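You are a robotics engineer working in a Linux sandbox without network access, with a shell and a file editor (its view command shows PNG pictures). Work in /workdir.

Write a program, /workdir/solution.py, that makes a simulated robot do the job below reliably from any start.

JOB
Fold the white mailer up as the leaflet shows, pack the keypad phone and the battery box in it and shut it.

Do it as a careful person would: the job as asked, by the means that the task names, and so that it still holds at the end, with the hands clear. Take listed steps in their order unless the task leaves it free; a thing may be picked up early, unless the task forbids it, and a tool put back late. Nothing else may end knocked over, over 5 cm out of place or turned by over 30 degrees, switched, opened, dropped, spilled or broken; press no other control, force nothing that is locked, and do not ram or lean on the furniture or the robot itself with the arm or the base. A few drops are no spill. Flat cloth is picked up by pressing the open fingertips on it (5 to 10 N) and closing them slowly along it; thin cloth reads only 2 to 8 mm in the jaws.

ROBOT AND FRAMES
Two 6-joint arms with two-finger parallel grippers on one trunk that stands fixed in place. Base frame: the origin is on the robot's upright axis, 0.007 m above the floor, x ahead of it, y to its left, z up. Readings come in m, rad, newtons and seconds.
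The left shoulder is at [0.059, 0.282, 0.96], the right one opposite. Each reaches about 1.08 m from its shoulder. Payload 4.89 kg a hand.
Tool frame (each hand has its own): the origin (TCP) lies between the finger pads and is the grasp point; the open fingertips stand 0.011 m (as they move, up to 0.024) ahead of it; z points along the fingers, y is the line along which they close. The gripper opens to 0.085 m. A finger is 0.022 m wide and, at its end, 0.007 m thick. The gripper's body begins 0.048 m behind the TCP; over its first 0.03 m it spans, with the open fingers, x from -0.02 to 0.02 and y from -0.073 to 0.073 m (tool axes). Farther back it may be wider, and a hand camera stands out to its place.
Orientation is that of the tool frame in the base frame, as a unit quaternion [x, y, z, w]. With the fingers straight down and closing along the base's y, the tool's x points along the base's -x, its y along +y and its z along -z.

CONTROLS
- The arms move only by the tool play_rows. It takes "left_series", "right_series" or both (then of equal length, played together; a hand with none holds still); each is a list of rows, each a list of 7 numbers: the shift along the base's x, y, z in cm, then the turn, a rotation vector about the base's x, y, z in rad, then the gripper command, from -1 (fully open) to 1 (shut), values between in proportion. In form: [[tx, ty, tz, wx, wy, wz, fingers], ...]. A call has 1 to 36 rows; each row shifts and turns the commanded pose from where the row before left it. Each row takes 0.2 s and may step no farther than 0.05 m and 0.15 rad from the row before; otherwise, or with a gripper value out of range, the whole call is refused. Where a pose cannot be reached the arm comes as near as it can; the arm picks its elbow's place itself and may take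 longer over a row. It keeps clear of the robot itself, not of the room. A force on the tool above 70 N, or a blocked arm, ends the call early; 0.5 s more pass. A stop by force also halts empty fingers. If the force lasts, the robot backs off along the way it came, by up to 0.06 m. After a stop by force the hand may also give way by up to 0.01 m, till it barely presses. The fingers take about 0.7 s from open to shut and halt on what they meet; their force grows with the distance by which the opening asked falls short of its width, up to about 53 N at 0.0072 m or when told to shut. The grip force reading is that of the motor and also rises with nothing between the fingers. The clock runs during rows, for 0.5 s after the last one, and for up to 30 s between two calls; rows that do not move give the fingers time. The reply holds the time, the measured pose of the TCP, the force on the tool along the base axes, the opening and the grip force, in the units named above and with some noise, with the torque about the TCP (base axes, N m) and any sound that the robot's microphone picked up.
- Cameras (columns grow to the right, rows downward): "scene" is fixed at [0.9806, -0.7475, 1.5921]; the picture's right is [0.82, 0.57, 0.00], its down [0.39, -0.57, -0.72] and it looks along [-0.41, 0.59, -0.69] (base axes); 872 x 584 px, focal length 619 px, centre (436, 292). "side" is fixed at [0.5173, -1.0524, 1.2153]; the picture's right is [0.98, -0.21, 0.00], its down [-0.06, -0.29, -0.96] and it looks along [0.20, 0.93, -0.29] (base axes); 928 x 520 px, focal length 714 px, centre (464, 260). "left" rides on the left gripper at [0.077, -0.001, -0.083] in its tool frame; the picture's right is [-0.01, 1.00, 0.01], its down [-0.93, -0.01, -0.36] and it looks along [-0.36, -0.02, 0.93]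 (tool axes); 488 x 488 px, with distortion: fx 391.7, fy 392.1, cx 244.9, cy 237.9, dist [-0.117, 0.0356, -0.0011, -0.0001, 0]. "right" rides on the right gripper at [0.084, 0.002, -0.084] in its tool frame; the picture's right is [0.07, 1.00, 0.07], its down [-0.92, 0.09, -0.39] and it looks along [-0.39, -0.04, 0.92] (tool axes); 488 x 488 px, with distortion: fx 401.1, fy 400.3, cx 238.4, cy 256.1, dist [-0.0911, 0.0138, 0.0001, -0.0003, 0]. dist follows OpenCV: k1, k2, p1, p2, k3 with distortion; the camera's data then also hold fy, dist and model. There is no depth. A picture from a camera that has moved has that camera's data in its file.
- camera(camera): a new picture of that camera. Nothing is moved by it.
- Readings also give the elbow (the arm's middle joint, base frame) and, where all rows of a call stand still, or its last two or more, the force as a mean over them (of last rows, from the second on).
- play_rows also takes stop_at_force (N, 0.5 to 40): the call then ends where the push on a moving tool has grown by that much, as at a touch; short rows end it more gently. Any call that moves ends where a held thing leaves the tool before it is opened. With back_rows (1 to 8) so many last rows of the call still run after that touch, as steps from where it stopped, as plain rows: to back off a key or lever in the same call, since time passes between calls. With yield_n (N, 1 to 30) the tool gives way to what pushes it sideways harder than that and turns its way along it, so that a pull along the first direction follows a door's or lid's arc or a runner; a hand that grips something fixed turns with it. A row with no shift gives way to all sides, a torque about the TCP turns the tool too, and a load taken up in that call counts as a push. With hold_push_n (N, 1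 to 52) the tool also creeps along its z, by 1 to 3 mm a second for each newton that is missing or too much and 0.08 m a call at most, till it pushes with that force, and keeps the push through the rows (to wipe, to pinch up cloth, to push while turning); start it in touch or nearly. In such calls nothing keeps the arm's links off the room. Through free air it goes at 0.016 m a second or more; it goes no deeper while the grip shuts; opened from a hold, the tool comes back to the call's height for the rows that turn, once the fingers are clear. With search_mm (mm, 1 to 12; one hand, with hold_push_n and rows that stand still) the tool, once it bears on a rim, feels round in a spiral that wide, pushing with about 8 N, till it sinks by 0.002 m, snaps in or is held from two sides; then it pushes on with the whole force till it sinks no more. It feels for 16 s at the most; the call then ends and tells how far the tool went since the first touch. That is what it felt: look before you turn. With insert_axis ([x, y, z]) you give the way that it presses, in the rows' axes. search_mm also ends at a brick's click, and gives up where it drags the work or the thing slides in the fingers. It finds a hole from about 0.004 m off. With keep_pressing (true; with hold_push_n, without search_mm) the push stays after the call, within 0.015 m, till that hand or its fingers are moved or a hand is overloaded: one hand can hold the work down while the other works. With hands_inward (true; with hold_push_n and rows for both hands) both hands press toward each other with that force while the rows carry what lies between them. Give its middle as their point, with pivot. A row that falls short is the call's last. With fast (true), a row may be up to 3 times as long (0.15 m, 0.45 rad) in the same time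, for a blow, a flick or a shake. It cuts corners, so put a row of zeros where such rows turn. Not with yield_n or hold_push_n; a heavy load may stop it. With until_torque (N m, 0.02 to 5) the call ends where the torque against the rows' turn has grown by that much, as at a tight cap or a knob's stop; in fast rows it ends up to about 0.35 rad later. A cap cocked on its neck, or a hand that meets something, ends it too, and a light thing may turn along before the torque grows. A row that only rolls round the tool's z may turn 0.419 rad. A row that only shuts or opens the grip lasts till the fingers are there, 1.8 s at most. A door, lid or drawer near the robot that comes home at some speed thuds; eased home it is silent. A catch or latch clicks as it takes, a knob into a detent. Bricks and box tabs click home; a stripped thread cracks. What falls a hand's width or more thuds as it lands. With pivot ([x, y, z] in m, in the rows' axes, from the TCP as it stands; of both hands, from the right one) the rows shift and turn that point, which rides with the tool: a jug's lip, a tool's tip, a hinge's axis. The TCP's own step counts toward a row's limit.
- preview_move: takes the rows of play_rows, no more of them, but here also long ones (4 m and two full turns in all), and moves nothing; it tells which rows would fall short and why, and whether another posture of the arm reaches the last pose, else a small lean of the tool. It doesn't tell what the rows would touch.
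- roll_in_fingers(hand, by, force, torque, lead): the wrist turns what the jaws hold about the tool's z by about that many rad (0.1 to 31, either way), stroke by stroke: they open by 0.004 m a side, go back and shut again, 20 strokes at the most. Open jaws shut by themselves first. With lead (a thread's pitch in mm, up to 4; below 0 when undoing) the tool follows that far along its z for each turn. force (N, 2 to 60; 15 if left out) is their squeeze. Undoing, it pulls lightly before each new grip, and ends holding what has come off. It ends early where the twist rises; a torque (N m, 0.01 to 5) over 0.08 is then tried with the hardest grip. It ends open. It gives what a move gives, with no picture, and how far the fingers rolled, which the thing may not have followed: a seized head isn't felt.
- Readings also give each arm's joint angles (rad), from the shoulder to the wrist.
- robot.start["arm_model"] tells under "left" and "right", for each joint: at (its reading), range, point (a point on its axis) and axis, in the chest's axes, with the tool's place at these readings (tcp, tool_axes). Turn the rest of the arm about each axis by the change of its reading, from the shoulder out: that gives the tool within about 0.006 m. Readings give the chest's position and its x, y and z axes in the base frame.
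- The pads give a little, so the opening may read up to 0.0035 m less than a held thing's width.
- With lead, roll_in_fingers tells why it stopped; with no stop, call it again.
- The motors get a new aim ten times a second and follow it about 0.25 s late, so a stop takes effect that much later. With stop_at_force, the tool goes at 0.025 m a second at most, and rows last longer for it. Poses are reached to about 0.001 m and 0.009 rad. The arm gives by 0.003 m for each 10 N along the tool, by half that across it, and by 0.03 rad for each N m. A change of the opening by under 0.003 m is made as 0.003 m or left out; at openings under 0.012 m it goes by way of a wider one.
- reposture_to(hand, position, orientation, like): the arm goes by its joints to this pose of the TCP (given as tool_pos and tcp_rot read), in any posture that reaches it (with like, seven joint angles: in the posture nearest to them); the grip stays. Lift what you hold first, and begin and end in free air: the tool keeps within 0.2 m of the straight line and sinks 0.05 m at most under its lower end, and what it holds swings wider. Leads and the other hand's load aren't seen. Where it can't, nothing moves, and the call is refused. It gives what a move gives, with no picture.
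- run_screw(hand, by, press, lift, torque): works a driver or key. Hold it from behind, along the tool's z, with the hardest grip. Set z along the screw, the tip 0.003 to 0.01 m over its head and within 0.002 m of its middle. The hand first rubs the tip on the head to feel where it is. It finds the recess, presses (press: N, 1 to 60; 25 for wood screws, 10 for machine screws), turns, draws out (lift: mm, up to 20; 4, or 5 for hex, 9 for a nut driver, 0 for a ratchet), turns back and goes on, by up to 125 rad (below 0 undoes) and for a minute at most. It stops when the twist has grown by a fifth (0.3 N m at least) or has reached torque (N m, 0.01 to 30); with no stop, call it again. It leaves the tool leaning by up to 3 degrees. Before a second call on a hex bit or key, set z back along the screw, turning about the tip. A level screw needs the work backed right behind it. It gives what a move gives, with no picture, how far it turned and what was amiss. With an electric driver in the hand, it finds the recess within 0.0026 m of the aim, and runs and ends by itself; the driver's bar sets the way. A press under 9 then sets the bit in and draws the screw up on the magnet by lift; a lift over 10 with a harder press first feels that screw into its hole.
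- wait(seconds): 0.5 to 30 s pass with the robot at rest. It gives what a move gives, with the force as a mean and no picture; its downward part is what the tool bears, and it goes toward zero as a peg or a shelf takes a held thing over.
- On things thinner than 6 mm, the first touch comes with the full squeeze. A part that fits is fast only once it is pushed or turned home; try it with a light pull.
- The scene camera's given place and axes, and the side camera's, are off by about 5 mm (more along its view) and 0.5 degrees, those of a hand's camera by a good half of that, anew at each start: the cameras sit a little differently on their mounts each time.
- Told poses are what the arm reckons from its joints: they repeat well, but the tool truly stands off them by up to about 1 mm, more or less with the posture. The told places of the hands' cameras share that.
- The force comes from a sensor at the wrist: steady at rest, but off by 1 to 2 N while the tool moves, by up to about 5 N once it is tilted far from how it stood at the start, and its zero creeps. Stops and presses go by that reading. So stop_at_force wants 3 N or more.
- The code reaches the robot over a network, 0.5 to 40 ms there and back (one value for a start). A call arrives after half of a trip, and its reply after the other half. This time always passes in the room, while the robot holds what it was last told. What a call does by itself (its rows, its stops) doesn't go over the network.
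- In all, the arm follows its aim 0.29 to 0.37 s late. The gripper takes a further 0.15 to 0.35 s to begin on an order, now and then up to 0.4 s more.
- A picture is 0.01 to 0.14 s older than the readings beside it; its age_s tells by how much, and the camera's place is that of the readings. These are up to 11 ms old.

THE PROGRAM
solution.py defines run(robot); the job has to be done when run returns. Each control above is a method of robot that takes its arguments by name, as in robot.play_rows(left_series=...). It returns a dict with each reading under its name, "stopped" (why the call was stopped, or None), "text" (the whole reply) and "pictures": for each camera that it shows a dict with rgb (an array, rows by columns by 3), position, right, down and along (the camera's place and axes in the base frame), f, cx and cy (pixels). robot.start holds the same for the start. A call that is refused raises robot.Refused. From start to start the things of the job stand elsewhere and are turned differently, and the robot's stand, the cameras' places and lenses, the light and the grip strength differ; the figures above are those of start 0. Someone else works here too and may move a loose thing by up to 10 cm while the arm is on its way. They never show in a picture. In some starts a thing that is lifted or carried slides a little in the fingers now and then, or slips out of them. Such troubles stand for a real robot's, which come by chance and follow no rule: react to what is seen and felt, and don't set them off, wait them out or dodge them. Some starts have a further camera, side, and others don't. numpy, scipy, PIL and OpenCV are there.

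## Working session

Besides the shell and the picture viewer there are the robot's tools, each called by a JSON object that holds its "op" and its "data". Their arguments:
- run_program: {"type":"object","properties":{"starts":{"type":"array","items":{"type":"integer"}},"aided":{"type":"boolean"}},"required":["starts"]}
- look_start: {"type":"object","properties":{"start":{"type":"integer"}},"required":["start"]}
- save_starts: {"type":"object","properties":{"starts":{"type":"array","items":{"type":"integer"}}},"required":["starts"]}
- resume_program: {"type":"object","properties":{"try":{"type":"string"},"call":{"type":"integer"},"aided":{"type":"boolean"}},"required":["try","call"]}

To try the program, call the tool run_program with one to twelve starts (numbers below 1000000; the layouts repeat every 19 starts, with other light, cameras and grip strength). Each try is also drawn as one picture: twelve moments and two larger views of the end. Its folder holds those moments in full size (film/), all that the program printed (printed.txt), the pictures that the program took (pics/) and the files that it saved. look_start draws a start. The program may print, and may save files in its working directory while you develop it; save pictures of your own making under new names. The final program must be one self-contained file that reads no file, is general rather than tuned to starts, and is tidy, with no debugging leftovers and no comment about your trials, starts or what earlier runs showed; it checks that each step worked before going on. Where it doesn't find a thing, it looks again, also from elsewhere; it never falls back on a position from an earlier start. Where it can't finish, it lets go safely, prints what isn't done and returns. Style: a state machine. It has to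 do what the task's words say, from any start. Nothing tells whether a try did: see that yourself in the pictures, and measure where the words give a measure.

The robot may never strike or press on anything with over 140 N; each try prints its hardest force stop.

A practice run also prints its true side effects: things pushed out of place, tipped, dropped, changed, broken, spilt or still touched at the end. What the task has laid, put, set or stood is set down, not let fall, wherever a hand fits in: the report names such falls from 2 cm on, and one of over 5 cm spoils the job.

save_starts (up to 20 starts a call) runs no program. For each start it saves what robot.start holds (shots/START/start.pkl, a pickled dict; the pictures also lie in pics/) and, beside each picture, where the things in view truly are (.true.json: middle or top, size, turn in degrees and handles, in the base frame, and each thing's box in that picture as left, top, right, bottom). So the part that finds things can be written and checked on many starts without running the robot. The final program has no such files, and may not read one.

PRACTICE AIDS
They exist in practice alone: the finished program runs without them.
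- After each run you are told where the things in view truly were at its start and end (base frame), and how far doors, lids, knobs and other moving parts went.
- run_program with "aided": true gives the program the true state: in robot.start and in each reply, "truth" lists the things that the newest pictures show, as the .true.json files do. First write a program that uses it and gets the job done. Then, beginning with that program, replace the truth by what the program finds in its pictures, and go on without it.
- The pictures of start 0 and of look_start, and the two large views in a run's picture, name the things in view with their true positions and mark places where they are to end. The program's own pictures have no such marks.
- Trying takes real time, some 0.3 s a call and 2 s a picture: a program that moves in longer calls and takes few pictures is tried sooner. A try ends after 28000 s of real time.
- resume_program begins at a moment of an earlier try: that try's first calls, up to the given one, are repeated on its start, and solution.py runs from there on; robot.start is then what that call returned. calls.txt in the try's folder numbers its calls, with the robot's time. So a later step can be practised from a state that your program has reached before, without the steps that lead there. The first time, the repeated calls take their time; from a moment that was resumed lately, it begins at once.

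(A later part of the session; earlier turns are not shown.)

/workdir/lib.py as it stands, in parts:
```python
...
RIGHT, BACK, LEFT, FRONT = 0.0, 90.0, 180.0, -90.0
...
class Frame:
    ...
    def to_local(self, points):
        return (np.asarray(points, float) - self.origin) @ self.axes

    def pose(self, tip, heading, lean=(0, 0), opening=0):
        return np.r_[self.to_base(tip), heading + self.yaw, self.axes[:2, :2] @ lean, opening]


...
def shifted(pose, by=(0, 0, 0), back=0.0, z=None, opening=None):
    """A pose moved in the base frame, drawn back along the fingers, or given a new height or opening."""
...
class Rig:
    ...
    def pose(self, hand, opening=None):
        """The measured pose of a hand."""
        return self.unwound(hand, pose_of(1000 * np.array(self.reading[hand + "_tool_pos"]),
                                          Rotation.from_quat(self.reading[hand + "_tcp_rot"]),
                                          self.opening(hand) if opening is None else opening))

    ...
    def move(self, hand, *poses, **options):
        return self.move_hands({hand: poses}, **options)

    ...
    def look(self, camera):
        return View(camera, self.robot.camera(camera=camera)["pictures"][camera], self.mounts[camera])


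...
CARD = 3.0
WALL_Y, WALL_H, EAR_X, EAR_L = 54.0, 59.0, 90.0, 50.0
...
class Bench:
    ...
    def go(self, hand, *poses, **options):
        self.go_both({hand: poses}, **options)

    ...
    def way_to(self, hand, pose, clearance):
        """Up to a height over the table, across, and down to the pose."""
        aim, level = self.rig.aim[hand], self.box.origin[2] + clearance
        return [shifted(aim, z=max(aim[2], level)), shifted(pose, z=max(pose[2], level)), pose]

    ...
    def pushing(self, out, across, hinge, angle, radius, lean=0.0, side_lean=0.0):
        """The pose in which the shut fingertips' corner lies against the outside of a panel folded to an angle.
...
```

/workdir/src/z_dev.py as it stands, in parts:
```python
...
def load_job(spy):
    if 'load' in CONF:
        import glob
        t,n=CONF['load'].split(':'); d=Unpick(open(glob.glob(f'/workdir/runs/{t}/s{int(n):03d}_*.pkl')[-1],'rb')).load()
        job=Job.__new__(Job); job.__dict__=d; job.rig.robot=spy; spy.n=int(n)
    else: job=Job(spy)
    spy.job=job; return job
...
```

```bash
cd /workdir && cat src/f_job.py src/g_steps.py src/z_dev.py build.py ed.py
```

```text
# ---------------------------------------------------------------- skills

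class Bench:
    """What is known of the work, and the moves that several steps share."""

    def __init__(self, robot):
        self.rig = Rig(robot)
        self.box = None
        self.table = None
        self.folds = dict.fromkeys(PANELS, 0.0)
        self.items = {}

    @property
    def fixed_cameras(self):
        return [camera for camera in self.rig.mounts if camera not in HANDS]

    def go(self, hand, *poses, **options):
        self.go_both({hand: poses}, **options)

    def go_both(self, ways, **options):
        if not self.rig.move_hands(ways, **options):
            raise Trouble("a hand did not get through: " + str(self.rig.reading["stopped"] or "out of reach"))
        for hand in ways:
            if self.rig.aim[hand][2] > self.box.origin[2] + 68 and np.linalg.norm(self.rig.force(hand)) < 2.5:
                self.rig.trim(hand)

    def way_to(self, hand, pose, clearance):
        """Up to a height over the table, across, and down to the pose."""
        aim, level = self.rig.aim[hand], self.box.origin[2] + clearance
        return [shifted(aim, z=max(aim[2], level)), shifted(pose, z=max(pose[2], level)), pose]

    def rest_pose(self, hand):
        """Drawn back in front of its shoulder."""
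        return np.r_[self.rig.arm_base[hand] + (290, 0), self.rig.shoulder_height + 100, 180, 0, 0, 0]

    def viewpoint(self, hand, target, distance, turn=0.0, lean=0.0):
        """A pose from which the hand's camera looks at the target."""
        heading = self.rig.easy_heading(hand, target) + turn
        pose = np.r_[target, heading, lean * unit(heading), 0]
        for _ in range(40):
            pose[:3] = target + tool_of(pose)[1].apply([0.3 * distance - 80, 0, 107 - 0.95 * distance])
            if self.rig.stretch(hand, pose) < 0.95:
                break
            pose[4:6] += unit(heading - turn)
        return pose

    def feel_top(self, hand, pose):
        """Lower the fingertips from a pose until they touch; the height of what they met."""
        if self.rig.move(hand, shifted(pose, (0, 0, -35)), speed=12, stop_at_force=4):
            raise Trouble("the fingers did not find the table")
        return self.rig.pose(hand, pose[6])[2] - sole(pose)

    def observe(self, *free, hands=()):
        """Look at the mailer, and bring its place and the named folds up to date."""
        views = [self.rig.look(camera) for camera in (*self.fixed_cameras, *hands)]
        self.box, self.folds, support = fit_mailer(views, self.box, self.folds, free)
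        return support

    def aside(self, side):
        """Where a hand waits beside the mailer."""
        hand = HAND_OF_SIDE[side]
        return self.rig.within_reach(hand, self.box.pose((side * 230, -60, 150), FRONT + side * 45, (side * 10, 0)))

    def hold(self, side, x, y, lean=22, force=30):
        """Press the mailer onto the table with one hand's shut fingertips."""
        hand = HAND_OF_SIDE[side]
        pose = self.rig.within_reach(hand, self.box.pose((side * x, y, CARD), FRONT, (side * lean, 0)))
        pose[2] += sole(pose)
        self.go(hand, *self.way_to(hand, shifted(pose, (0, 0, 5)), 90), still=2)
        unloaded = self.rig.force(hand)
        self.go(hand, shifted(pose, (0, 0, -force / 2.1)), speed=35, still=2)
        self.go(hand, shifted(self.rig.aim[hand], (0.28, 0.28, 0) * (self.rig.force(hand) - unloaded)))

    def pushing(self, out, across, hinge, angle, radius, lean=0.0, side_lean=0.0):
        """The pose in which the shut fingertips' corner lies against the outside of a panel folded to an angle.

        Flat, the panel runs from its hinge (distance, height) in the direction out.
        """
        corner = hinge + radius * unit(angle) + (CARD / 2 + 3) * unit(angle - 90)
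        reach, height = corner - 3 * unit(90 - lean) + 8 * unit(-lean)
        sideways = np.abs(unit(out + 90))
        return self.box.pose((*(reach * unit(out) + across * sideways), height), FRONT if out == BACK else out,
                             lean * unit(out) + side_lean * sideways)

    def let_go(self, side):
        hand = HAND_OF_SIDE[side]
        self.go(hand, shifted(self.rig.aim[hand], (0, 0, 22)), speed=50)

    def nearer_side(self, point):
        return min((-1, 1), key=lambda side: np.linalg.norm(point[:2] - self.rig.arm_base[HAND_OF_SIDE[side]]))

    def under_flap(self, side, angle):
        """Fingertips hooked under the side of the tuck flap, with lid and back wall raised to an angle."""
        y, z = (WALL_Y, 6) + 185 * unit(angle) + np.interp(angle, [0, 90, 130], [0, 12, 6]) * unit(angle - 90)
        x, lean = np.interp(angle, [70, 120], [62, 20]), np.interp(angle, [70, 120], [40, 15])
        return self.box.pose((side * x, y, z), FRONT, (side * lean, np.interp(angle, [50, 80, 120], [0, 10, 0])))


# ---------------------------------------------------------------- the job

class Job(Bench):
    """The state machine: each state is a method that returns the name of the next."""

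    def __init__(self, robot):
        super().__init__(robot)
        self.state = "survey"

    def advance(self):
        self.state = getattr(self, self.state)()

    def survey(self):
        rig = self.rig
        heights = rig.shoulder_height - np.arange(120, 340, 50)
        self.box, support = max((find_blank(rig.look(camera), heights) for camera in self.fixed_cameras),
                                key=lambda found: found[1])
        middle = self.box.to_base((0, WALL_Y, 0))
        views = []
        for hand, other in (HANDS, HANDS[::-1]):
            self.go_both({hand: [self.viewpoint(hand, middle, 520, lean=12)], other: [self.rest_pose(other)]}, still=1)
            views.append(rig.look(hand))
        self.go(HANDS[1], self.rest_pose(HANDS[1]))
        views += map(rig.look, self.fixed_cameras)
        self.box, _, support = fit_mailer(views, self.box, {}, reaches=(25, 16, 8, 4, 2), height=True,
                                          mounts=[view.mount for view in views])
        self.table = Table(views, self.box)
        for name in ITEM_LENGTHS:
            for view in views:
                self.items[name] = self.items.get(name) or find_item(
                    view, name, self.box.origin[2], lambda p: self.table.edge.to_local(p)[1] > 0 and self.table.room_at(p) > 0)
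        print(support, self.table.clarity, {n: i and i.frame.origin for n, i in self.items.items()})
        return "slide_blank"

    def slide_blank(self):
        rig = self.rig
        for cage, frames in plan_slide(self.box, self.table, [i for i in self.items.values() if i], rig.arm_base):
            def caging(side, frame, slack, lift):
                hand = HAND_OF_SIDE[side]
                pose = rig.within_reach(hand, frame.pose((*(side * cage * (CAGE_CORNER + slack)), 0), headings[side]))
                return shifted(pose, z=tops[side] + sole(pose) + lift)

            def twist(side, heading):
                spots = [frame.pose((*(side * cage * CAGE_CORNER), 0), heading) for frame in frames]
                return max(abs(wrap(spot[3] - rig.easy_heading(HAND_OF_SIDE[side], spot))) for spot in spots)

            def both(way, **options):
                self.go_both({hand: way(side) for side, hand in HAND_OF_SIDE.items()}, **options)

            headings = {side: min((FRONT, BACK), key=lambda heading: twist(side, heading)) for side in (-1, 1)}
            tops = dict.fromkeys((-1, 1), self.box.origin[2])
            loose, tight = (7, 14), (-0.9, -0.4)
            both(lambda side: self.way_to(HAND_OF_SIDE[side], caging(side, self.box, loose, 12), 70))
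            for side, hand in HAND_OF_SIDE.items():
                tops[side] = self.feel_top(hand, rig.aim[hand])
            both(lambda side: [caging(side, self.box, slack, -0.5) for slack in (loose, tight)], speed=25)
            both(lambda side: [caging(side, frame, tight, -0.3) for frame in frames], speed=110)
            both(lambda side: [caging(side, frames[-1], (5, 5), lift) for lift in (0, 70)])
            self.box = frames[-1]
            print(self.observe())
        return "measure"

    def measure(self):
        rig = self.rig
        middle = self.box.to_base((0, 30, 0))
        views = []
        for hand, other in (HANDS, HANDS[::-1]):
            self.go(other, self.rest_pose(other))
            for turn, distance, lean in ((-75, 300, 0), (75, 300, 0), (0, 400, 20)):
                self.go(hand, self.viewpoint(hand, middle, distance, turn, lean), still=1)
                views.append(rig.look(hand))
        self.go(HANDS[1], self.rest_pose(HANDS[1]))
        views += map(rig.look, self.fixed_cameras)
        probe = rig.within_reach("left", self.box.pose((-40, 15, 15), FRONT))
        self.go("left", *self.way_to("left", probe, 90))
        self.box.origin[2] = self.feel_top("left", probe) - CARD
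        self.go("left", probe)
        self.box, _, support = fit_mailer(views, self.box, {}, reaches=(10, 6, 3, 2, 2), mounts=list(rig.mounts.values()))
        self.table = Table(views, self.box)
        print(support, self.box.origin, self.box.yaw, self.table.edge.to_local(self.box.to_base([(-200, 0, 0), (200, 0, 0)])))
        return "raise_back"

    def fold_front(self):
        side = self.nearer_side(self.box.to_base((0, FLAP_END, 0)))
        hand = HAND_OF_SIDE[side]
        way = [self.pushing(FRONT, side * 45, (WALL_Y, CARD / 2), a, 50, np.interp(a, [30, 130], [35, 10]), side * 8)
               for a in np.linspace(-26, 148, 15)]
        self.go(hand, *self.way_to(hand, shifted(way[0], self.box.axes @ (0, -20, 0)), 90), way[0])
        self.go(hand, *way, speed=60)
        self.rig.wait(6)
        self.go(hand, *way[-2:6:-1], speed=110)
        self.go(hand, *self.way_to(hand, self.aside(side), 120))
        self.folds["front"] = 85
        print(self.observe("front"), self.folds["front"])
        return "fold_back"

    def raise_back(self):
        side = self.nearer_side(self.box.to_base((0, FLAP_END, 0)))
        hand, helper = HAND_OF_SIDE[side], HAND_OF_SIDE[-side]

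        def seesaw(z):
            return self.box.pose((-side * 30, -97, z), FRONT)

        under = self.under_flap(side, 0)
        self.go_both({helper: self.way_to(helper, seesaw(10), 70),
                      hand: self.way_to(hand, shifted(under, self.box.axes @ (side * 30, 0, 0)), 70)})
        self.go(helper, seesaw(-9), speed=20)
        self.go(hand, under, speed=50)
        self.go(helper, seesaw(10), speed=25)
        self.hold(-side, 40, 18)
        self.go(hand, *(self.under_flap(side, a) for a in range(5, 71, 5)), speed=130)
        self.go(hand, *(self.under_flap(side, a) for a in range(65, 19, -5)))
        self.go(hand, shifted(self.rig.aim[hand], self.box.axes @ (side * 110, 0, 0)), self.aside(side))
        self.folds.update(back=30, lid=3)
        print(self.observe("back", "lid"), self.folds["back"], self.folds["lid"])
        return "fold_front"

    def fold_back(self):
        side = self.nearer_side(self.box.to_base((0, FLAP_END, 0)))
        hand = HAND_OF_SIDE[side]
        self.let_go(-side)
        self.hold(-side, 175, 10)

        def at(a, r):
            return self.pushing(BACK, -side * 10, (WALL_Y, CARD / 2), a, r, 0, side * 8)

        rising = [self.under_flap(side, a) for a in range(20, 131, 10)]
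        self.go(hand, shifted(rising[0], self.box.axes @ (side * 110, 0, 0)), rising[0])
        self.go(hand, *rising, speed=150)
        self.go(hand, at(138, 150), at(141, 100), at(144, 52), at(148, 50), speed=110)
        self.rig.wait(6)
        self.go(hand, at(140, 52), at(135, 170), *rising[:3:-1], speed=170)
        self.go(hand, shifted(self.rig.aim[hand], self.box.axes @ (side * 130, 0, 0)), self.aside(side))
        self.let_go(-side)
        self.go(HAND_OF_SIDE[-side], self.aside(-side))
        self.folds.update(back=83)
        print(self.observe("front", "back", "lid"), self.folds)
        return "ears"
import sys, pickle, time
np.set_printoptions(suppress=True, precision=1, linewidth=200)
SHORT={'front wall':'F','back wall':'B','lid':'L','tuck flap':'T','left front ear':'lfe','right front ear':'rfe','left back ear':'lbe','right back ear':'rbe','left outer wall':'lo','right outer wall':'ro','left wall top':'lt','right wall top':'rt','left inner wall':'li','right inner wall':'ri','left lid wing':'lw','right lid wing':'rw'}
class Spy:
    def __init__(s,robot):
        s.r=robot; s.start=robot.start; s.Refused=robot.Refused; s.n=0; s.T={}; s.fresh={}; s.take(robot.start); s.frame=None; s.job=None; s.shown={}
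    def take(s,r):
        s.fresh={t['name']:t for t in r.get('truth',[])}; s.T.update(s.fresh)
    def __getattr__(s,name):
        def call(**kw):
            r=getattr(s.r,name)(**kw); s.n+=1; s.take(r); return r
        return call
    def true_frame(s,z=None):
        m=s.T['white mailer']; return Frame(*(1000*np.array(m['centre'][:2])),1000*m['foot_top_z'][0] if z is None else z,m['yaw'])
    def angle(s,k): return s.T['white mailer '+[a for a,b in SHORT.items() if b==k][0]]['now']
    def log(s,rig,hands,tag):
        r=rig.reading; fr=getattr(s.job,'box',None) or s.frame or Frame(0,0,0,0); out=f"#{s.n} t{r['t']:.0f} {tag}"
        f3=lambda v,d=1:','.join(f'{x:.{d}f}' for x in v)
        for h in HANDS:
            F=rig.force(h)@fr.axes
            if h in hands:
                p=rig.pose(h,rig.aim[h][6]); out+=f" {h[0].upper()}({f3(fr.to_local(p[:3]),0)}) e({f3((p-rig.aim[h])[:3]@fr.axes,0)}) F({f3(F,0)})"+(f" w{rig.opening(h):.0f}" if rig.opening(h)>1 else '')
            elif np.linalg.norm(F)>4: out+=f" {h[0]}F({f3(F,0)})"
        if 'white mailer' in s.fresh:
            m=s.T['white mailer']; b=f"box({f3(fr.to_local(1000*np.array(m['centre'])),0)} {wrap(m['yaw']-fr.yaw):.0f}/{m['tilt']})"
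            if s.shown.get('box')!=b: out+=' '+b
            s.shown['box']=b
        for k,v in SHORT.items():
            t=s.fresh.get('white mailer '+k)
            if t and abs(t['now']-s.shown.get(v,0))>0.5: out+=f" {v}={t['now']:.0f}"; s.shown[v]=t['now']
        extra=[('touch' if 'as much as was asked' in l else l[:160]) for l in r['text'].split('\n') if not l.startswith(('left_','right_','chest','t:','left joints allow','right joints allow'))]
        print(out.replace('-0,','0,').replace('-0)','0)'),*extra)
def spy_on():
    move=Rig.move_hands; wait=Rig.wait
    def caller():
        f=sys._getframe(2)
        while f.f_code.co_name in('move','move_hands','go','go_both','both'): f=f.f_back
        return f.f_code.co_name
    def move_hands(rig,ways,**kw):
        ok=move(rig,ways,**kw)
        if not globals().get('QUIET'): rig.robot.log(rig,ways,caller())
        return ok
    def wait2(rig,t):
        wait(rig,t); rig.robot.log(rig,(),'wait')
    Rig.move_hands=move_hands; Rig.wait=wait2
def load_job(spy):
    if 'load' in CONF:
        import glob
        t,n=CONF['load'].split(':'); d=Unpick(open(glob.glob(f'/workdir/runs/{t}/s{int(n):03d}_*.pkl')[-1],'rb')).load()
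        job=Job.__new__(Job); job.__dict__=d; job.rig.robot=spy; spy.n=int(n)
    else: job=Job(spy)
    spy.job=job; return job
class Pick(pickle.Pickler):
    def persistent_id(s,o): return o.__name__ if isinstance(o,type) and o.__name__ in('Rig','Frame','View','Chart','Table','Item') else None
class Unpick(pickle.Unpickler):
    def persistent_load(s,n): return globals()[n]
def save_job(spy,job):
    job.rig.robot=None
    with open(f's{spy.n:03d}_{job.state}.pkl','wb') as f: Pick(f).dump(job.__dict__)
    job.rig.robot=spy
def run(robot):
    sys.stdout=open('log.txt','w',buffering=1); t0=time.time(); print('begin',time.strftime('%X'))
    spy=Spy(robot); spy_on()
    try:
        if 'exp' in CONF:
            exec(open('/workdir/'+CONF['exp']).read(),globals()); experiment(spy)
        else:
            job=load_job(spy)
            if 'state' in CONF: job.state=CONF['state']
            while job.state and job.state!=CONF.get('until'):
                print('==',job.state); job.advance(); save_job(spy,job)
    except Exception:
        import traceback; print(' < '.join(f'{f.name}:{f.lineno}' for f in traceback.extract_tb(sys.exc_info()[2])[::-1]),repr(sys.exc_info()[1])[:300])
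    print('real',round(time.time()-t0),time.strftime('%X'))
import sys,glob
parts=sorted(glob.glob('/workdir/src/[a-y]_*.py'))
code=''.join(open(p).read() for p in parts)
open('/workdir/lib.py','w').write(code)
if len(sys.argv)>1 and sys.argv[1]=='final':
    open('/workdir/solution.py','w').write(code)
elif len(sys.argv)>1:
    conf=dict(a.split('=',1) for a in sys.argv[2:])
    open('/workdir/solution.py','w').write(code+'\nCONF='+repr(conf)+'\n'+open('/workdir/src/z_dev.py').read())
def sub(f,a,b,n=1):
    p='/workdir/src/'+[x for x in __import__('os').listdir('/workdir/src') if x.startswith(f+'_')][0]
    s=open(p).read(); assert a in s,('missing',a[:60]); assert n!=1 or s.count(a)==1,('many',a[:60]); open(p,'w').write(s.replace(a,b))
def put(f,code):
    """replace (or append) the methods/functions given in code"""
    import re
    p='/workdir/src/'+[x for x in __import__('os').listdir('/workdir/src') if x.startswith(f+'_')][0]
    s=open(p).read(); code=code.strip('\n')+'\n'; ind=re.match(' *',code).group()
    for blk in re.split(r'\n+(?=%sdef )'%ind,code):
        blk=blk.rstrip('\n')+'\n'; name=re.match(r' *def (\w+)',blk).group(1)
        m=re.search(r'^%sdef %s\(.*\n(?:(?:%s .*)?\n)*'%(ind,name,ind),s,re.M)
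        if m:
            old=m.group(); s=s[:m.start()]+blk+old[len(old.rstrip('\n'))+1:]+s[m.end():]
        else: s=s.rstrip('\n')+('\n\n' if ind else '\n\n\n')+blk
    open(p,'w').write(s)
```

```bash
cd /workdir && cat src/c_vision.py src/d_table.py src/e_plan.py; cat lg mont.py; ls runs; cat runs/020_start15/log.txt | tail -40
```

```text
# ---------------------------------------------------------------- pictures

class View:
    """A picture with its camera. The mount, shared by all views of one camera, corrects its told place."""

    def __init__(self, camera, picture, mount):
        self.camera = camera
        self.mount = mount
        self.told_eye = 1000 * np.array(picture["position"], float)
        told_axes = np.array([picture[key] for key in ("right", "down", "along")]).T
        self.told_axes = Rotation.from_matrix(told_axes).as_matrix()
        self.focal = np.array([picture["f"], picture.get("fy", picture["f"])])
        self.centre = np.array([picture["cx"], picture["cy"]]) - 0.5
        self.distortion = picture.get("dist", np.zeros(5))
        self.rgb = np.asarray(picture["rgb"], np.float32)
        self.smooth = cv2.GaussianBlur(self.rgb, (0, 0), 0.7)

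    @property
    def eye(self):
        return self.told_eye + self.told_axes @ self.mount[:3]

    def project(self, points):
        local = (points - self.eye) @ self.told_axes @ cv2.Rodrigues(np.radians(self.mount[3:]))[0]
        x, y = np.moveaxis(np.clip(local[..., :2] / np.maximum(local[..., 2:], 1.0), -4, 4), -1, 0)
        k1, k2, p1, p2, k3 = self.distortion
        r2 = np.minimum(x * x + y * y, 1.5)
        gain = 1 + r2 * (k1 + r2 * (k2 + r2 * k3))
        bent = [x * gain + 2 * p1 * x * y + p2 * (r2 + 2 * x * x), y * gain + p1 * (r2 + 2 * y * y) + 2 * p2 * x * y]
        return np.stack(bent, -1) * self.focal + self.centre

    def shows(self, pixels, margin=1):
        return np.all((pixels > margin) & (pixels < np.array(self.rgb.shape[1::-1]) - 1 - margin), -1)

    def colours(self, pixels):
        return cv2.remap(self.smooth, pixels.astype(np.float32), None, cv2.INTER_LINEAR,
                         borderMode=cv2.BORDER_REPLICATE)


class Chart:
    """A level grid over the work area; rows run along y and columns along x."""

    def __init__(self, low, high, z, cell):
        self.low, self.z, self.cell = np.array(low, float), z, cell
        self.size = ((high - self.low) // cell).astype(int)

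    @property
    def points(self):
        x, y = np.meshgrid(*(low + self.cell * np.arange(size) for low, size in zip(self.low, self.size)))
        return np.stack([x, y, np.full(x.shape, self.z)], -1)

    def draw(self, view):
        """The view's colours on the grid, and where it has any."""
        pixels = view.project(self.points)
        return view.colours(pixels), view.shows(pixels)

    def cells(self, points):
        """Row and column indices of points."""
        cells = np.round((np.asarray(points)[..., :2] - self.low) / self.cell)
        cells = np.clip(cells, 0, self.size - 1).astype(int)
        return cells[..., 1], cells[..., 0]


WORK_AREA = (80, -1000), (1360, 1048)


def search_blank(view, z):
    """The place at height z where the picture's bright outline is most like the flat blank's."""
    chart = Chart(*WORK_AREA, z, 8)
    colours, seen = chart.draw(view)
    blue = cv2.GaussianBlur(np.log(colours[..., 2] + 30), (0, 0), 0.8)
    slope = np.stack(np.gradient(blue)[::-1]) * ndimage.binary_erosion(seen, iterations=2)
    spectrum = np.fft.rfft2(slope / (np.hypot(*slope) + 0.04))
    inward = np.c_[-RIM_TANGENTS[:, 1], RIM_TANGENTS[:, 0]]
    best = -np.inf, None
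    for yaw in range(0, 360, 4):
        turn = turn_z(yaw)[:2, :2]
        columns, rows = np.round(RIM @ turn.T / chart.cell).astype(int).T
        stencil = np.zeros(slope.shape)
        for axis in (0, 1):
            np.add.at(stencil[axis], (rows, columns), inward @ turn[axis])
        match = np.fft.irfft2((spectrum * np.conj(np.fft.rfft2(stencil))).sum(0), blue.shape) / len(RIM)
        if match.max() > best[0]:
            best = match.max(), Frame(*chart.points[np.unravel_index(match.argmax(), match.shape)], yaw)
    return best


def rim_contrast(view, frame, folds, reach):
    """For the rim points in sight: how sharply white gives way to brown or dark at each step across the rim."""
    points, tangents = rim_seen_from(view.eye, frame, folds)
    pixels = view.project(points)
    along = view.project(points + tangents) - pixels
    inward = np.c_[along[:, 1], -along[:, 0]] / (np.hypot(*along.T)[:, None] + 1e-9)
    index = np.flatnonzero(view.shows(pixels, 3) & in_sight(view.eye, points, frame, folds))
    scale = view.focal[0] / np.linalg.norm(frame.origin - view.eye)
    half = max(3, int(2 * reach * scale))
    steps = np.arange(-half - 2, half + 3) / 2
    contrast = np.zeros((0, len(steps) - 4))
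    if len(index):
        colours = view.colours(pixels[index, None] + steps[:, None] * inward[index, None])
        outer, inner = colours[:, :-4] + 10, colours[:, 4:] + 10
        brighter = (inner[..., 2] - outer[..., 2]) / (colours[..., 2].max(1, keepdims=True) + 10)
        contrast = np.maximum(brighter, 0)
    return index, pixels[index], inward[index], steps[2:-2], contrast


def match_rim(view, frame, folds, reach):
    """Where the picture shows each rim point's edge: indices, pixels, normals and the count in sight."""
    index, pixels, inward, steps, contrast = rim_contrast(view, frame, folds, reach)
    rows = np.arange(len(index))
    peaks = (contrast[:, 1:-1] >= contrast[:, :-2]) & (contrast[:, 1:-1] > contrast[:, 2:])
    merit = peaks * np.minimum(contrast[:, 1:-1], 0.25) * (1 - 0.5 * (steps[1:-1] / steps[-1]) ** 2)
    at = merit.argmax(1) + 1
    before, peak, after = (contrast[rows, at + k] for k in (-1, 0, 1))
    offset = steps[at] + 0.25 * (after - before) / np.maximum(2 * peak - before - after, 1e-6)
    found = merit.max(1) > 0.07
    return index[found], (pixels + offset[:, None] * inward)[found], inward[found], len(index)


MOUNT_DOUBT = np.array([4.0, 4.0, 4.0, 0.4, 0.4, 0.4])


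def fit_mailer(views, frame, folds, free=(), reaches=(8, 4, 2, 2), height=False, mounts=()):
    """Fit the mailer's place, the free folds and the given camera mounts to the rims in the views.

    Returns the frame, the folds and the share of the rim in sight that the pictures bear out.
    """
    def unpack(values):
        for k, mount in enumerate(mounts):
            mount[:] = values[4 + len(free) + 6 * k:][:6]
        return Frame(*values[:4]), {**folds, **dict(zip(free, values[4:]))}

    def misfit(values, matches):
        state = unpack(values)
        return np.concatenate([((view.project(rim_seen_from(view.eye, *state)[0][index]) - pixels) * inward).sum(1)
                               for view, (index, pixels, inward, _) in zip(views, matches)])

    values = np.r_[frame.origin, frame.yaw, [folds[name] for name in free], np.ravel(mounts)]
    prior = np.r_[values[:4 + len(free)], np.zeros(6 * len(mounts))]
    doubt = np.r_[20, 20, 30 if height else 1e-3, 10, [15] * len(free), np.tile(MOUNT_DOUBT, len(mounts))]
    for reach in reaches:
        matches = [match_rim(view, *unpack(values), reach) for view in views]
        errors = misfit(values, matches)
        slopes = np.stack([misfit(values + 0.01 * step, matches) - errors for step in np.eye(len(values))], 1) / 0.01
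        change = np.zeros(len(values))
        for tolerance in np.geomspace(reach, 0.6, 8):
            weights = 0.5 / (1 + ((errors + slopes @ change) / tolerance) ** 2) ** 2
            change = -np.linalg.solve((slopes.T * weights) @ slopes + np.diag(doubt ** -2.0),
                                      (slopes.T * weights) @ errors + (values - prior) / doubt ** 2)
        values = values + change
    support = np.sum(np.abs(misfit(values, matches)) < 1.2) / max(60, sum(match[3] for match in matches))
    return *unpack(values), support


def find_blank(view, heights):
    """The flat blank's frame in one view, and the share of its rim that is borne out."""
    guess = max((search_blank(view, z) for z in heights), key=lambda found: found[0])[1]
    frame, _, support = fit_mailer([view], guess, {}, reaches=(16, 10, 6, 3, 3), height=True)
    return frame, support


# ---------------------------------------------------------------- the table and what lies on it

def tint(colours):
    """Hue-like coordinates that change little with the light."""
    logs = np.log(colours + 8)
    return np.stack([logs[..., 0] - logs[..., 1], logs[..., 1] - logs[..., 2]], -1)


def table_mask(view, chart, blank):
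    """The cells that have the colour which surrounds the flat blank."""
    ring = np.c_[RIM + 14 * np.c_[RIM_TANGENTS[:, 1], -RIM_TANGENTS[:, 0]], np.zeros(len(RIM))]
    pixels = view.project(blank.to_base(ring))
    top = np.median(view.colours(pixels[None, view.shows(pixels)])[0], 0)
    colours, seen = chart.draw(view)
    like = np.linalg.norm(tint(colours) - tint(top), axis=-1) < 0.45 * np.linalg.norm(tint(top))
    return like & seen & (colours[..., 0] > 0.35 * top[0])


class Table:
    """The top round the flat blank. Its edge frame lies on the near edge, with y pointing over the top."""

    def __init__(self, views, blank):
        self.chart = chart = Chart(*WORK_AREA, blank.origin[2], 3)
        local = blank.to_local(chart.points).reshape(-1, 3)[:, :2]
        card = np.any([panel.covers(local) for panel in PANELS.values()], 0).reshape(chart.points.shape[:2])
        card = ndimage.binary_dilation(card, iterations=4)
        layers = []
        for view in views:
            colours, seen = chart.draw(view)
            logs = cv2.GaussianBlur(np.log(colours + 8), (0, 0), 0.8)
            layers.append((logs, seen & ~card, table_mask(view, chart, blank)))
        middle = blank.to_base((0, WALL_Y, 0))
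        rough = self.best_border(layers, middle, np.arange(-80, 80, 1.0), np.arange(20, 400, 3.0))[1]
        self.clarity, self.edge = self.best_border(layers, middle, rough.yaw + 90 + np.arange(-1, 1, 0.1),
                                                   rough.to_local(middle)[1] + np.arange(-6, 6, 0.5))
        bare = np.any([top for _, _, top in layers], 0) | card
        for normal in (self.edge.yaw, self.edge.yaw + 180):
            clarity, end = self.best_border(layers, self.edge.to_base((0, 200, 0)), [normal],
                                            np.arange(150, 700, 3.0), 200)
            if clarity > 0.3:
                bare &= end.to_local(chart.points)[..., 1] > 0
        bare = ndimage.binary_closing(bare, iterations=3) | (self.edge.to_local(chart.points)[..., 1] < 10)
        self.room = chart.cell * ndimage.distance_transform_edt(ndimage.binary_fill_holes(bare))

    def best_border(self, layers, point, normals, depths, half_length=450):
        """The straight line, at one of the depths short of the point, along which the top most clearly ends."""
        best = -1.0, None
        for normal in normals:
            feet = point[:2] - depths[:, None] * unit(normal)
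            line = feet[:, None] + np.arange(-half_length, half_length, 6)[:, None] * unit(normal - 90)
            near, far, farther = (self.chart.cells(line + by * unit(normal)) for by in (-4, 4, 10))
            total, count = 0, 0
            for logs, seen, top in layers:
                step = np.linalg.norm(logs[far] - logs[near], axis=-1)
                total = total + step / (step + 0.4) * (seen[near] & seen[far] & top[farther])
                count = count + seen[near]
            score = total.sum(1) / (count.sum(1) + half_length / 6)
            if score.max() > best[0]:
                best = score.max(), Frame(*feet[score.argmax()], point[2], normal - 90)
        return best

    def room_at(self, points):
        """How far points are from anything that stands on the top, or from its ends."""
        return self.room[self.chart.cells(points)]


class Item:
    """A thing to pack: its frame stands on the table under its middle, with x along its length."""

    HEIGHT = 17.0

    def __init__(self, frame, length, width):
        self.frame, self.length, self.width = frame, length, width

    def distance(self, points):
        """How far points lie outside its footprint."""
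        beyond = np.abs(self.frame.to_local(points)[..., :2]) - (self.length / 2, self.width / 2)
        return np.linalg.norm(np.maximum(beyond, 0), axis=-1)


ITEM_LENGTHS = {"phone": (88, 140), "battery box": (66, 110)}
ITEM_WIDTHS = (32, 72)


def find_item(view, name, z, allowed):
    """The named thing lying on a top at height z, where allowed(point) holds, or None."""
    chart = Chart(*WORK_AREA, z + Item.HEIGHT / 2, 1.5)
    colours, seen = chart.draw(view)
    red, green, blue = np.moveaxis(colours + 8, -1, 0)
    if name == "phone":
        coloured = (blue > 1.2 * red) & (blue > 1.1 * green) & (red < 110)
    else:
        coloured = (green > 1.3 * red) & (green > 1.1 * blue)
    coloured = cv2.morphologyEx(np.uint8(coloured & seen), cv2.MORPH_CLOSE, np.ones((7, 7), np.uint8))
    best = 0.75, None
    for contour in cv2.findContours(coloured, cv2.RETR_EXTERNAL, cv2.CHAIN_APPROX_SIMPLE)[0]:
        centre, cells, angle = rect = cv2.minAreaRect(contour)
        frame = Frame(*(chart.low + chart.cell * np.array(centre)), z, angle + 90 * (cells[1] > cells[0]))
        eye = frame.to_local(view.eye)
        length, width = chart.cell * (np.sort(cells)[::-1] + 1) - 0.8 * Item.HEIGHT * np.abs(eye[:2]) / eye[2]
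        corners = np.c_[chart.low + chart.cell * cv2.boxPoints(rect), [chart.z] * 4]
        sized = ITEM_LENGTHS[name][0] < length < ITEM_LENGTHS[name][1] and ITEM_WIDTHS[0] < width < ITEM_WIDTHS[1]
        if sized and view.shows(view.project(corners), 4).all() and allowed(frame.origin):
            squareness = cv2.contourArea(cv2.convexHull(contour)) / np.prod(cells)
            if squareness > best[0]:
                best = squareness, Item(frame, length, width)
    return best[1]


# ---------------------------------------------------------------- sliding the flat blank into place
# Two shut fingertips in opposite inner corners cage the blank, so that it follows the hands.

EDGE_Y = -35.0
LAST_PULL = 55.0
CAGE_CORNER = np.array([145.0, 66.5])
CAGES = [np.array(signs) for signs in ((1, 1), (1, -1), (-1, 1), (-1, -1))]
UPRIGHT_REACH = 330.0, 900.0


def distance_to_segment(points, a, b):
    run = b - a
    share = np.clip(((points - a) * run).sum(-1) / (run * run).sum(-1), 0, 1)
    return np.linalg.norm(points - a - share[..., None] * run, axis=-1)


def crowding(points, table, items):
    """How much too near the points along the last but one axis come to fixed things, and to the loose ones."""
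    fixed = np.maximum(20 - table.room_at(points), 0).sum(-1)
    loose = sum(np.maximum(22 - item.distance(points), 0).max(-1) for item in items)
    return fixed + loose


def working_outline():
    """Points that must be free while the blank is pulled over the edge and folded."""
    beside_lid = [(side * x, y) for side in (-1, 1) for x in (120, 160, 200) for y in (215, 255)]
    return np.vstack([RIM[::5], RIM[::5] - (0, LAST_PULL), np.array(beside_lid) - (0, LAST_PULL)])


def plan_slide(blank, table, items, arm_base):
    """The cheapest way to a working place at the table's edge: a list of (cage, frames), or None.

    A cage is given by the signs of the right hand's corner.
    """
    start = table.edge.to_local(blank.origin)
    goal_depth = LAST_PULL - EDGE_Y
    us, vs, yaws = start[0] + np.arange(-400, 401, 20), goal_depth + np.arange(0, 241, 20), np.arange(-180, 180, 7.5)
    u, v, yaw = np.meshgrid(us, vs, yaws, indexing="ij")

    def placed(points):
        x, y = np.transpose(points)
        c, s = cos(yaw)[..., None], sin(yaw)[..., None]
        along = u[..., None] + c * x - s * y
        return table.edge.to_base(np.stack([along, v[..., None] + s * x + c * y, 0 * along], -1))

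    def span(hand, points):
        return np.linalg.norm(points[..., :2] - arm_base[hand], axis=-1)

    first = (len(us) // 2, np.abs(vs - start[1]).argmin(), np.abs(wrap(yaws + table.edge.yaw - blank.yaw)).argmin())
    toll = 1 + (crowding(placed(RIM[::5]), table, items) / 2) ** 2
    node = np.arange((len(CAGES) + 1) * u.size).reshape(-1, *u.shape)
    links = []
    for layer, cage in zip(node, CAGES):
        tips = dict(zip(HANDS, np.moveaxis(placed([-cage * CAGE_CORNER, cage * CAGE_CORNER]), -2, 0)))
        able = np.ones(u.shape, bool)
        for hand, other in (HANDS, HANDS[::-1]):
            able &= (span(hand, tips[hand]) > UPRIGHT_REACH[0]) & (span(hand, tips[hand]) < UPRIGHT_REACH[1] - 20)
            able &= table.edge.to_local(tips[hand])[..., 1] > 12
            able &= distance_to_segment(tips[hand][..., :2], arm_base[other], tips[other][..., :2]) > 210
        able &= tips["left"][..., 1] > tips["right"][..., 1] - 100
        links.append((layer[able], node[-1][able], np.full(able.sum(), 25.0)))
        for axis in range(3):
            both = able & np.roll(able, 1, axis) & ((axis == 2) | (np.indices(u.shape)[axis] > 0))
            links.append((layer[both], np.roll(layer, 1, axis)[both], (toll + np.roll(toll, 1, axis))[both] / 2))
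    tails, heads, tolls = map(np.concatenate, zip(*links))
    graph = sparse.csr_matrix((tolls, (tails, heads)), shape=(node.size, node.size))
    cost, before = sparse.csgraph.dijkstra(graph, False, node[-1][first], return_predecessors=True)

    goals = np.s_[:, 0, len(yaws) // 2]
    strain = sum(np.maximum(span(hand, placed([(0, 110 - LAST_PULL)])[goals])[:, 0] - 740, 0) ** 2
                 + np.maximum(400 - span(hand, placed([(side * SIDE_END, 0)])[goals])[:, 0], 0) ** 2
                 for side, hand in HAND_OF_SIDE.items())
    total = cost[node[-1][goals]] + strain / 30 + 2 * crowding(placed(working_outline())[goals], table, items) ** 2
    if not np.isfinite(total.min()):
        return None
    legs, at = [], node[-1][goals][total.argmin()]
    while at >= 0:
        layer, *cell = np.unravel_index(at, node.shape)
        if layer == len(CAGES):
            frames = []
        else:
            if not frames:
                legs.insert(0, (CAGES[layer], frames))
            cell = tuple(cell)
            frames.insert(0, Frame(*table.edge.to_base((u[cell], v[cell], 0)), table.edge.yaw + yaw[cell]))
        at = before[at]
    if legs:
        last = legs[-1][1][-1]
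        legs[-1][1].append(Frame(*last.to_base((0, -LAST_PULL, 0)), last.yaw))
    return legs
#!/bin/bash
for d in $(ls -d /workdir/runs/*|tail -${1:-1}); do echo $d $(cd $d; ls s*.pkl 2>/dev/null| sed 's/.pkl//'); grep -v '^  *[~^]*$' $d/log.txt; done
import sys
from PIL import Image, ImageDraw
def mont(files,out,cols=3,scale=1.0,crop=None):
    ims=[Image.open(f).convert('RGB') for f in files]
    if crop: ims=[i.crop(crop) for i in ims]
    ims=[i.resize((int(i.width*scale),int(i.height*scale)),Image.LANCZOS) for i in ims]
    w=max(i.width for i in ims);h=max(i.height for i in ims)
    rows=(len(ims)+cols-1)//cols
    W=Image.new('RGB',(w*cols,h*rows))
    for j,(i,f) in enumerate(zip(ims,files)):
        ImageDraw.Draw(i).text((3,3),f.split('/')[-1],fill=(255,0,0))
        W.paste(i,((j%cols)*w,(j//cols)*h))
    W.save(out)
if __name__=='__main__':
    a=sys.argv[1:]
    crop=None
    if ',' in a[2]: crop=tuple(map(int,a[2].split(','))); a.pop(2)
    mont(a[2:],'/workdir/v/o.png',int(a[0]),float(a[1]),crop)
002_start0
003_start2
004_start2
005_start2
006_start2
007_start2
008_start2
009_start2
010_start2
011_start2
012_start2
014_start0
014_start2
015_start2
016_start15
017_start15
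018_start15
019_start15
020_start15
0.9230769230769231
#18 t31 slide_blank L(-152,81,13) e(0,1,1) F(0,0,0) R(151,-82,12) e(-1,-1,0) F(1,0,1) box(1,1,4 0/0)
#19 t33 feel_top L(-151,81,2) e(1,0,0) F(0,0,0) touch
#20 t35 feel_top R(152,-81,3) e(0,0,0) F(0,0,3) touch
#21 t36 slide_blank L(-146,68,3) e(-1,2,1) F(-5,5,5) R(146,-67,3) e(1,-1,1) F(4,-3,2) box(0,2,4 0/0)
#22 t41 slide_blank L(-169,80,3) e(0,2,1) F(-2,5,0) R(-99,-233,2) e(0,-1,0) F(0,-5,1) box(-134,-76,4 -53/0)
#23 t42 slide_blank L(-168,86,72) e(0,0,0) F(0,0,0) R(-100,-239,72) e(0,1,0) F(0,-1,1) box(-134,-77,4 -53/0) rfe=-1
0.9045092838196287
== measure
#26 t44 measure R(213,-285,314) e(0,0,0) F(0,0,2) box(0,2,4 -0/0)
#27 t49 measure L(-6,37,178) e(0,-1,0) F(0,0,-1)
#29 t54 measure L(2,19,179) e(0,-1,1) F(0,-1,0)
#31 t56 measure L(-120,-23,243) e(0,-1,1) F(-1,-1,0)
#33 t59 measure L(-514,134,315) e(1,-1,1) F(0,0,-1)
#34 t62 measure R(-9,29,178) e(0,0,0) F(-1,-1,1)
#36 t66 measure R(9,27,178) e(0,1,0) F(-1,0,0)
#38 t69 measure R(-15,-99,242) e(0,1,0) F(-1,0,2)
#40 t72 measure R(212,-285,314) e(-1,1,0) F(-1,1,1)
#43 t75 measure L(-40,14,15) e(0,-1,0) F(0,0,0)
#44 t77 feel_top L(-40,14,5) e(0,-1,0) F(0,0,0) touch
#45 t78 measure L(-40,14,12) e(0,-1,0) F(0,-1,-1) box(0,2,2 -0/0)
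0.9224899598393574 [491.4 -92.1 748.2] -60.018791348535146 [[-200.3   33.1    0. ]
 [ 199.7   30.9    0. ]]
== raise_back
#46 t84 raise_back L(-92,238,6) e(0,-1,0) F(-2,-2,1) R(30,-97,10) e(0,0,0) F(0,0,1) box(0,1,2 0/0)
#47 t86 raise_back R(30,-97,-8) e(0,0,1) F(-1,1,1) box(1,-1,8 0/11) F=-1
#48 t87 raise_back L(-62,238,6) e(0,-1,0) F(-4,-3,0) box(1,-1,8 -1/11) B=-1
#49 t89 raise_back lF(-3,-3,0) R(29,-97,10) e(-1,0,0) F(0,-1,0) box(5,1,2 -4/0) B=-0
#50 t91 hold lF(-3,-2,0) R(40,18,10) e(0,0,1) F(-1,0,1)
#51 t93 hold R(40,18,3) e(0,0,13) F(-4,-6,34)
#52 t94 hold R(40,18,3) e(1,2,13) F(-4,-2,33)
#53 t97 raise_back L(-63,125,177) e(-1,-1,0) F(-2,-1,1) rF(-4,-1,32)
#54 t100 raise_back L(-63,227,67) e(-1,-1,0) F(-2,-3,0) rF(-3,-1,33)
#55 t104 raise_back L(-230,-61,150) e(0,-1,0) F(-1,-1,0) rF(-4,-1,33)
0.46684350132625996 32.23661477623242 3.896556356060359
== fold_front
#58 t107 fold_front L(-45,-104,-32) e(0,-2,0) F(-3,-4,-1) rF(-4,-1,33) box(0,1,2 -0/0)
#59 t111 fold_front L(-44,-26,36) e(0,0,0) F(-1,-2,2) rF(-1,-1,5) box(0,3,2 -1/0) F=135 lfe=-4 rfe=-4 stops so far: 1, the hardest at 70 N stopped in row 15 (right hand): the force on the tool passed its limit at 70 N (the readings are from after the stop); the commanded pose is now the measured on
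go_both:724 < go:720 < fold_front:889 < advance:811 < run:1011 Trouble('a hand did not get through: stopped in row 15 (right hand): the force on the tool passed its limit at 70 N (the readings are from after the stop); the commanded pose is now the measured one')
real 122 15:12:15
```

View /workdir/start0/pics/000_scene.png

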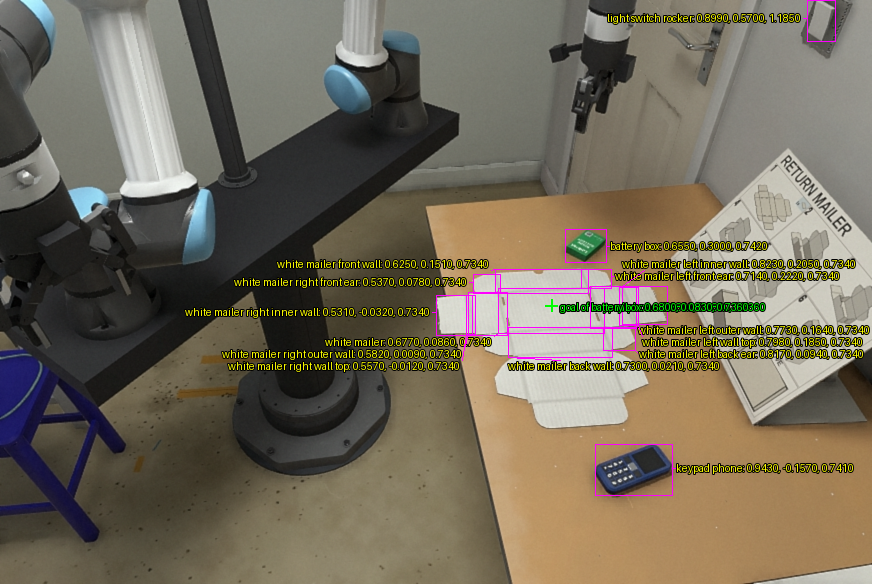

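```bash
cd /workdir
ls runs/020_start15 runs/020_start15/film runs/020_start15/pics | head -80
```

```text
runs/020_start15:
calls.txt
film
film.png
log.txt
pics
printed.txt
s025_measure.pkl
s045_raise_back.pkl
s057_fold_front.pkl
solution.py

runs/020_start15/film:
00_0s.png
01_13s.png
02_24s.png
03_31s.png
04_42s.png
05_49s.png
06_62s.png
07_72s.png
08_84s.png
09_97s.png
10_104s.png
11_111s.png

runs/020_start15/pics:
011_side.json
011_side.png
021_scene.json
021_scene.png
022_side.json
022_side.png
032_scene.json
032_scene.png
033_side.json
033_side.png
037_left.json
037_left.png
039_left.json
039_left.png
042_left.json
042_left.png
046_right.json
046_right.png
048_right.json
048_right.png
051_right.json
051_right.png
053_scene.json
053_scene.png
054_side.json
054_side.png
073_scene.json
073_scene.png
074_side.json
074_side.png
```

View /workdir/runs/020_start15/film/11_111s.png

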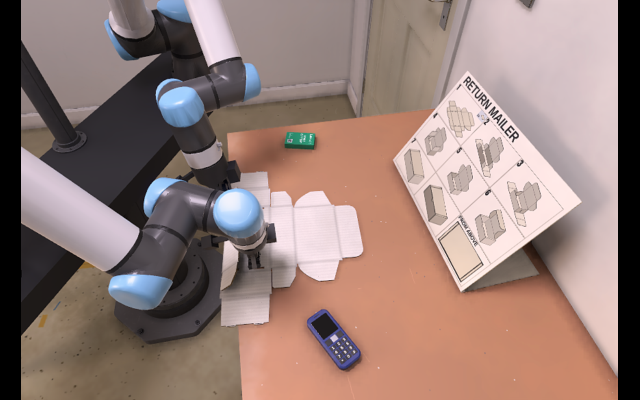

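```bash
cd /workdir && cat > exp.py <<'E'
def experiment(spy):
    j=load_job(spy); side=-1; hand='left'
    way = [j.pushing(FRONT, side * 45, (WALL_Y, CARD / 2), a, 50, np.interp(a, [30, 130], [35, 10]), side * 8) for a in np.linspace(-26, 148, 15)]
    j.go(hand, *j.way_to(hand, shifted(way[0], j.box.axes @ (0, -20, 0)), 90), way[0])
    j.go(hand,*way[:11],speed=60)
    print(j.box.to_local(j.rig.pose('right')[:3]))
    for a in range(104,149,4):
        ok=j.rig.move(hand,j.pushing(FRONT, side * 45, (WALL_Y, CARD / 2), a, 50, np.interp(a, [30, 130], [35, 10]), side * 8))
        if not ok: break
    for c in ('left','right','side'): j.rig.look(c)
E
python3 build.py dev load=020_start15:57 exp=exp.py
```

```text
(no output)
```

{"op": "resume_program", "data": {"try": "020_start15", "call": 57, "aided": true}}

```text
start 15: the program ran to its end; ended at 121 s after 17 calls; force stops 0; side effects: mailer is still touched; mailer front is still touched; picture: runs/021_start15/film.png
truly, at the start (base frame, m): white mailer middle [0.719, 0.017, 0.75], turned 120.0 degrees; keypad phone middle [0.768, -0.261, 0.757], turned 57.0 degrees; white mailer inside top [0.715, 0.015, 0.751], turned 120.0 degrees; battery box middle [0.491, 0.265, 0.757], turned -75.0 degrees; white mailer right inner wall middle [0.625, 0.18, 0.75], turned to 0.0 degrees (shut 90.0, open 0.0); white mailer right wall top middle [0.641, 0.152, 0.75], turned to 0.0 degrees (shut 90.0, open 0.0); white mailer right outer wall middle [0.658, 0.124, 0.75], turned to -0.0 degrees (shut 90.0, open 0.0); white mailer right front ear middle [0.734, 0.157, 0.75], turned to -0.0 degrees (shut 90.0, open 0.0); white mailer right back ear middle [0.591, 0.075, 0.75], turned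 to 0.0 degrees (shut 90.0, open 0.0); white mailer tuck flap middle [0.507, -0.104, 0.75], turned to -0.0 degrees (shut 90.0, open 0.0); white mailer left lid wing middle [0.626, -0.155, 0.75], turned to 0.0 degrees (shut 90.0, open 0.0); white mailer lid middle [0.575, -0.065, 0.75], turned to -0.0 degrees (shut 90.0, open 0.0); white mailer right lid wing middle [0.523, 0.025, 0.75], turned to 0.0 degrees (shut 90.0, open 0.0); white mailer left back ear middle [0.704, -0.122, 0.75], turned to 0.0 degrees (shut 90.0, open 0.0); white mailer back wall middle [0.646, -0.024, 0.75], turned to -0.0 degrees (shut 90.0, open 0.0); white mailer front wall middle [0.791, 0.058, 0.75], turned to 0.0 degrees (shut 90.0, open 0.0)
truly, at the end (base frame, m): white mailer middle [0.495, -0.096, 0.75], turned -64.0 degrees; keypad phone middle [0.768, -0.261, 0.757], turned 57.0 degrees; white mailer inside top [0.498, -0.094, 0.751], turned -64.0 degrees; battery box middle [0.491, 0.265, 0.757], turned -75.0 degrees; white mailer front wall middle [0.467, -0.11, 0.767], turned to 143.3 degrees (shut 90.0, open 0.0); white mailer left front ear middle [0.413, -0.011, 0.773], turned to -17.9 degrees (shut 90.0, open 0.0); white mailer back wall middle [0.57, -0.059, 0.75], turned to 0.0 degrees (shut 90.0, open 0.0); white mailer right outer wall middle [0.549, -0.207, 0.75], turned to 0.0 degrees (shut 90.0, open 0.0); white mailer right front ear middle [0.512, -0.213, 0.773], turned to -17.9 degrees (shut 90.0, open 0.0); white mailer left outer wall middle [0.441, 0.014, 0.75], turned to -0.0 degrees (shut 90.0, open 0.0); white mailer right back ear middle [0.619, -0.162, 0.75], turned to 0.4 degrees (shut 90.0, open 0.0); white mailer right wall top middle [0.563, -0.236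, 0.75], turned to 0.0 degrees (shut 90.0, open 0.0); white mailer left wall top middle [0.426, 0.044, 0.75], turned to 0.1 degrees (shut 90.0, open 0.0); white mailer left back ear middle [0.519, 0.042, 0.75], turned to 0.3 degrees (shut 90.0, open 0.0); white mailer right inner wall middle [0.578, -0.265, 0.75], turned to 0.0 degrees (shut 90.0, open 0.0); white mailer left inner wall middle [0.412, 0.073, 0.75], turned to 0.0 degrees (shut 90.0, open 0.0)
truly, parts that move: white mailer right inner wall turns from 90 (shut) to 0 (open) degrees: 0 at the start, 0 to 0 on the way, 0 at the end; white mailer right wall top turns from 90 (shut) to 0 (open) degrees: 0 at the start, 0 to 0 on the way, 0 at the end; white mailer right outer wall turns from 90 (shut) to 0 (open) degrees: -0 at the start, -0 to -0 on the way, 0 at the end; white mailer right front ear turns from 90 (shut) to 0 (open) degrees: -0 at the start, -17.9 to -0 on the way, -17.9 at the end; white mailer right back ear turns from 90 (shut) to 0 (open) degrees: 0 at the start, 0 to 0.4 on the way, 0.4 at the end; white mailer tuck flap turns from 90 (shut) to 0 (open) degrees: -0 at the start, -0 to 0.3 on the way, 0.3 at the end; white mailer left lid wing turns from 90 (shut) to 0 (open) degrees: 0 at the start, 0 to 0.2 on the way, 0.1 at the end; white mailer lid turns from 90 (shut) to 0 (open) degrees: -0 at the start, -0 to 0.5 on the way, 0.5 at the end
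```

```bash
cd /workdir && ./lg
```

```text
/workdir/runs/021_start15
begin 15:20:17
#58 t107 experiment L(-45,-104,-32) e(0,-2,-1) F(-3,-4,-2) rF(-4,-1,33) box(0,1,2 -0/0) F=-1 rfe=-1
#59 t110 experiment L(-45,-59,47) e(0,-1,1) F(-2,-5,0) rF(-4,-1,32) F=97
[33.1 20.4  3.2]
#60 t111 experiment L(-45,-55,47) e(0,-2,1) F(-1,-5,-1) rF(-4,-1,33) F=103
#61 t112 experiment L(-45,-51,47) e(0,-1,1) F(-2,-5,-2) rF(-4,-1,32) F=107
#62 t112 experiment L(-45,-48,46) e(0,-2,1) F(-2,-5,0) rF(-3,-1,32) F=110
#63 t113 experiment L(-45,-44,45) e(0,-1,1) F(-2,-5,-1) rF(-4,-1,33) F=115
#64 t114 experiment L(-45,-42,43) e(0,-2,1) F(-1,-5,-1) rF(-3,-1,32) F=118
#65 t115 experiment L(-45,-39,42) e(0,-2,1) F(0,-5,-1) rF(-3,-1,32) F=122
#66 t116 experiment L(-45,-36,41) e(0,-2,1) F(-1,-5,0) rF(-3,-1,32) F=127
#67 t117 experiment L(-45,-32,39) e(0,-1,2) F(-1,-4,1) rF(-3,-1,32) F=131
#68 t118 experiment L(-45,-30,37) e(0,-1,1) F(-1,-4,3) rF(-3,-1,32) F=135
#69 t119 experiment L(-45,-28,35) e(0,-2,2) F(-2,-6,4) rF(-3,-1,32) F=137 lfe=-4 rfe=-4
#70 t120 experiment L(-45,-26,33) e(0,-3,3) F(-3,-8,4) rF(-3,0,32) F=140 lfe=-11 rfe=-11
#71 t120 experiment L(-45,-25,31) e(0,-3,3) F(-3,-10,6) rF(-3,0,32) F=143 lfe=-17 rfe=-17
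real 28 15:20:45
```

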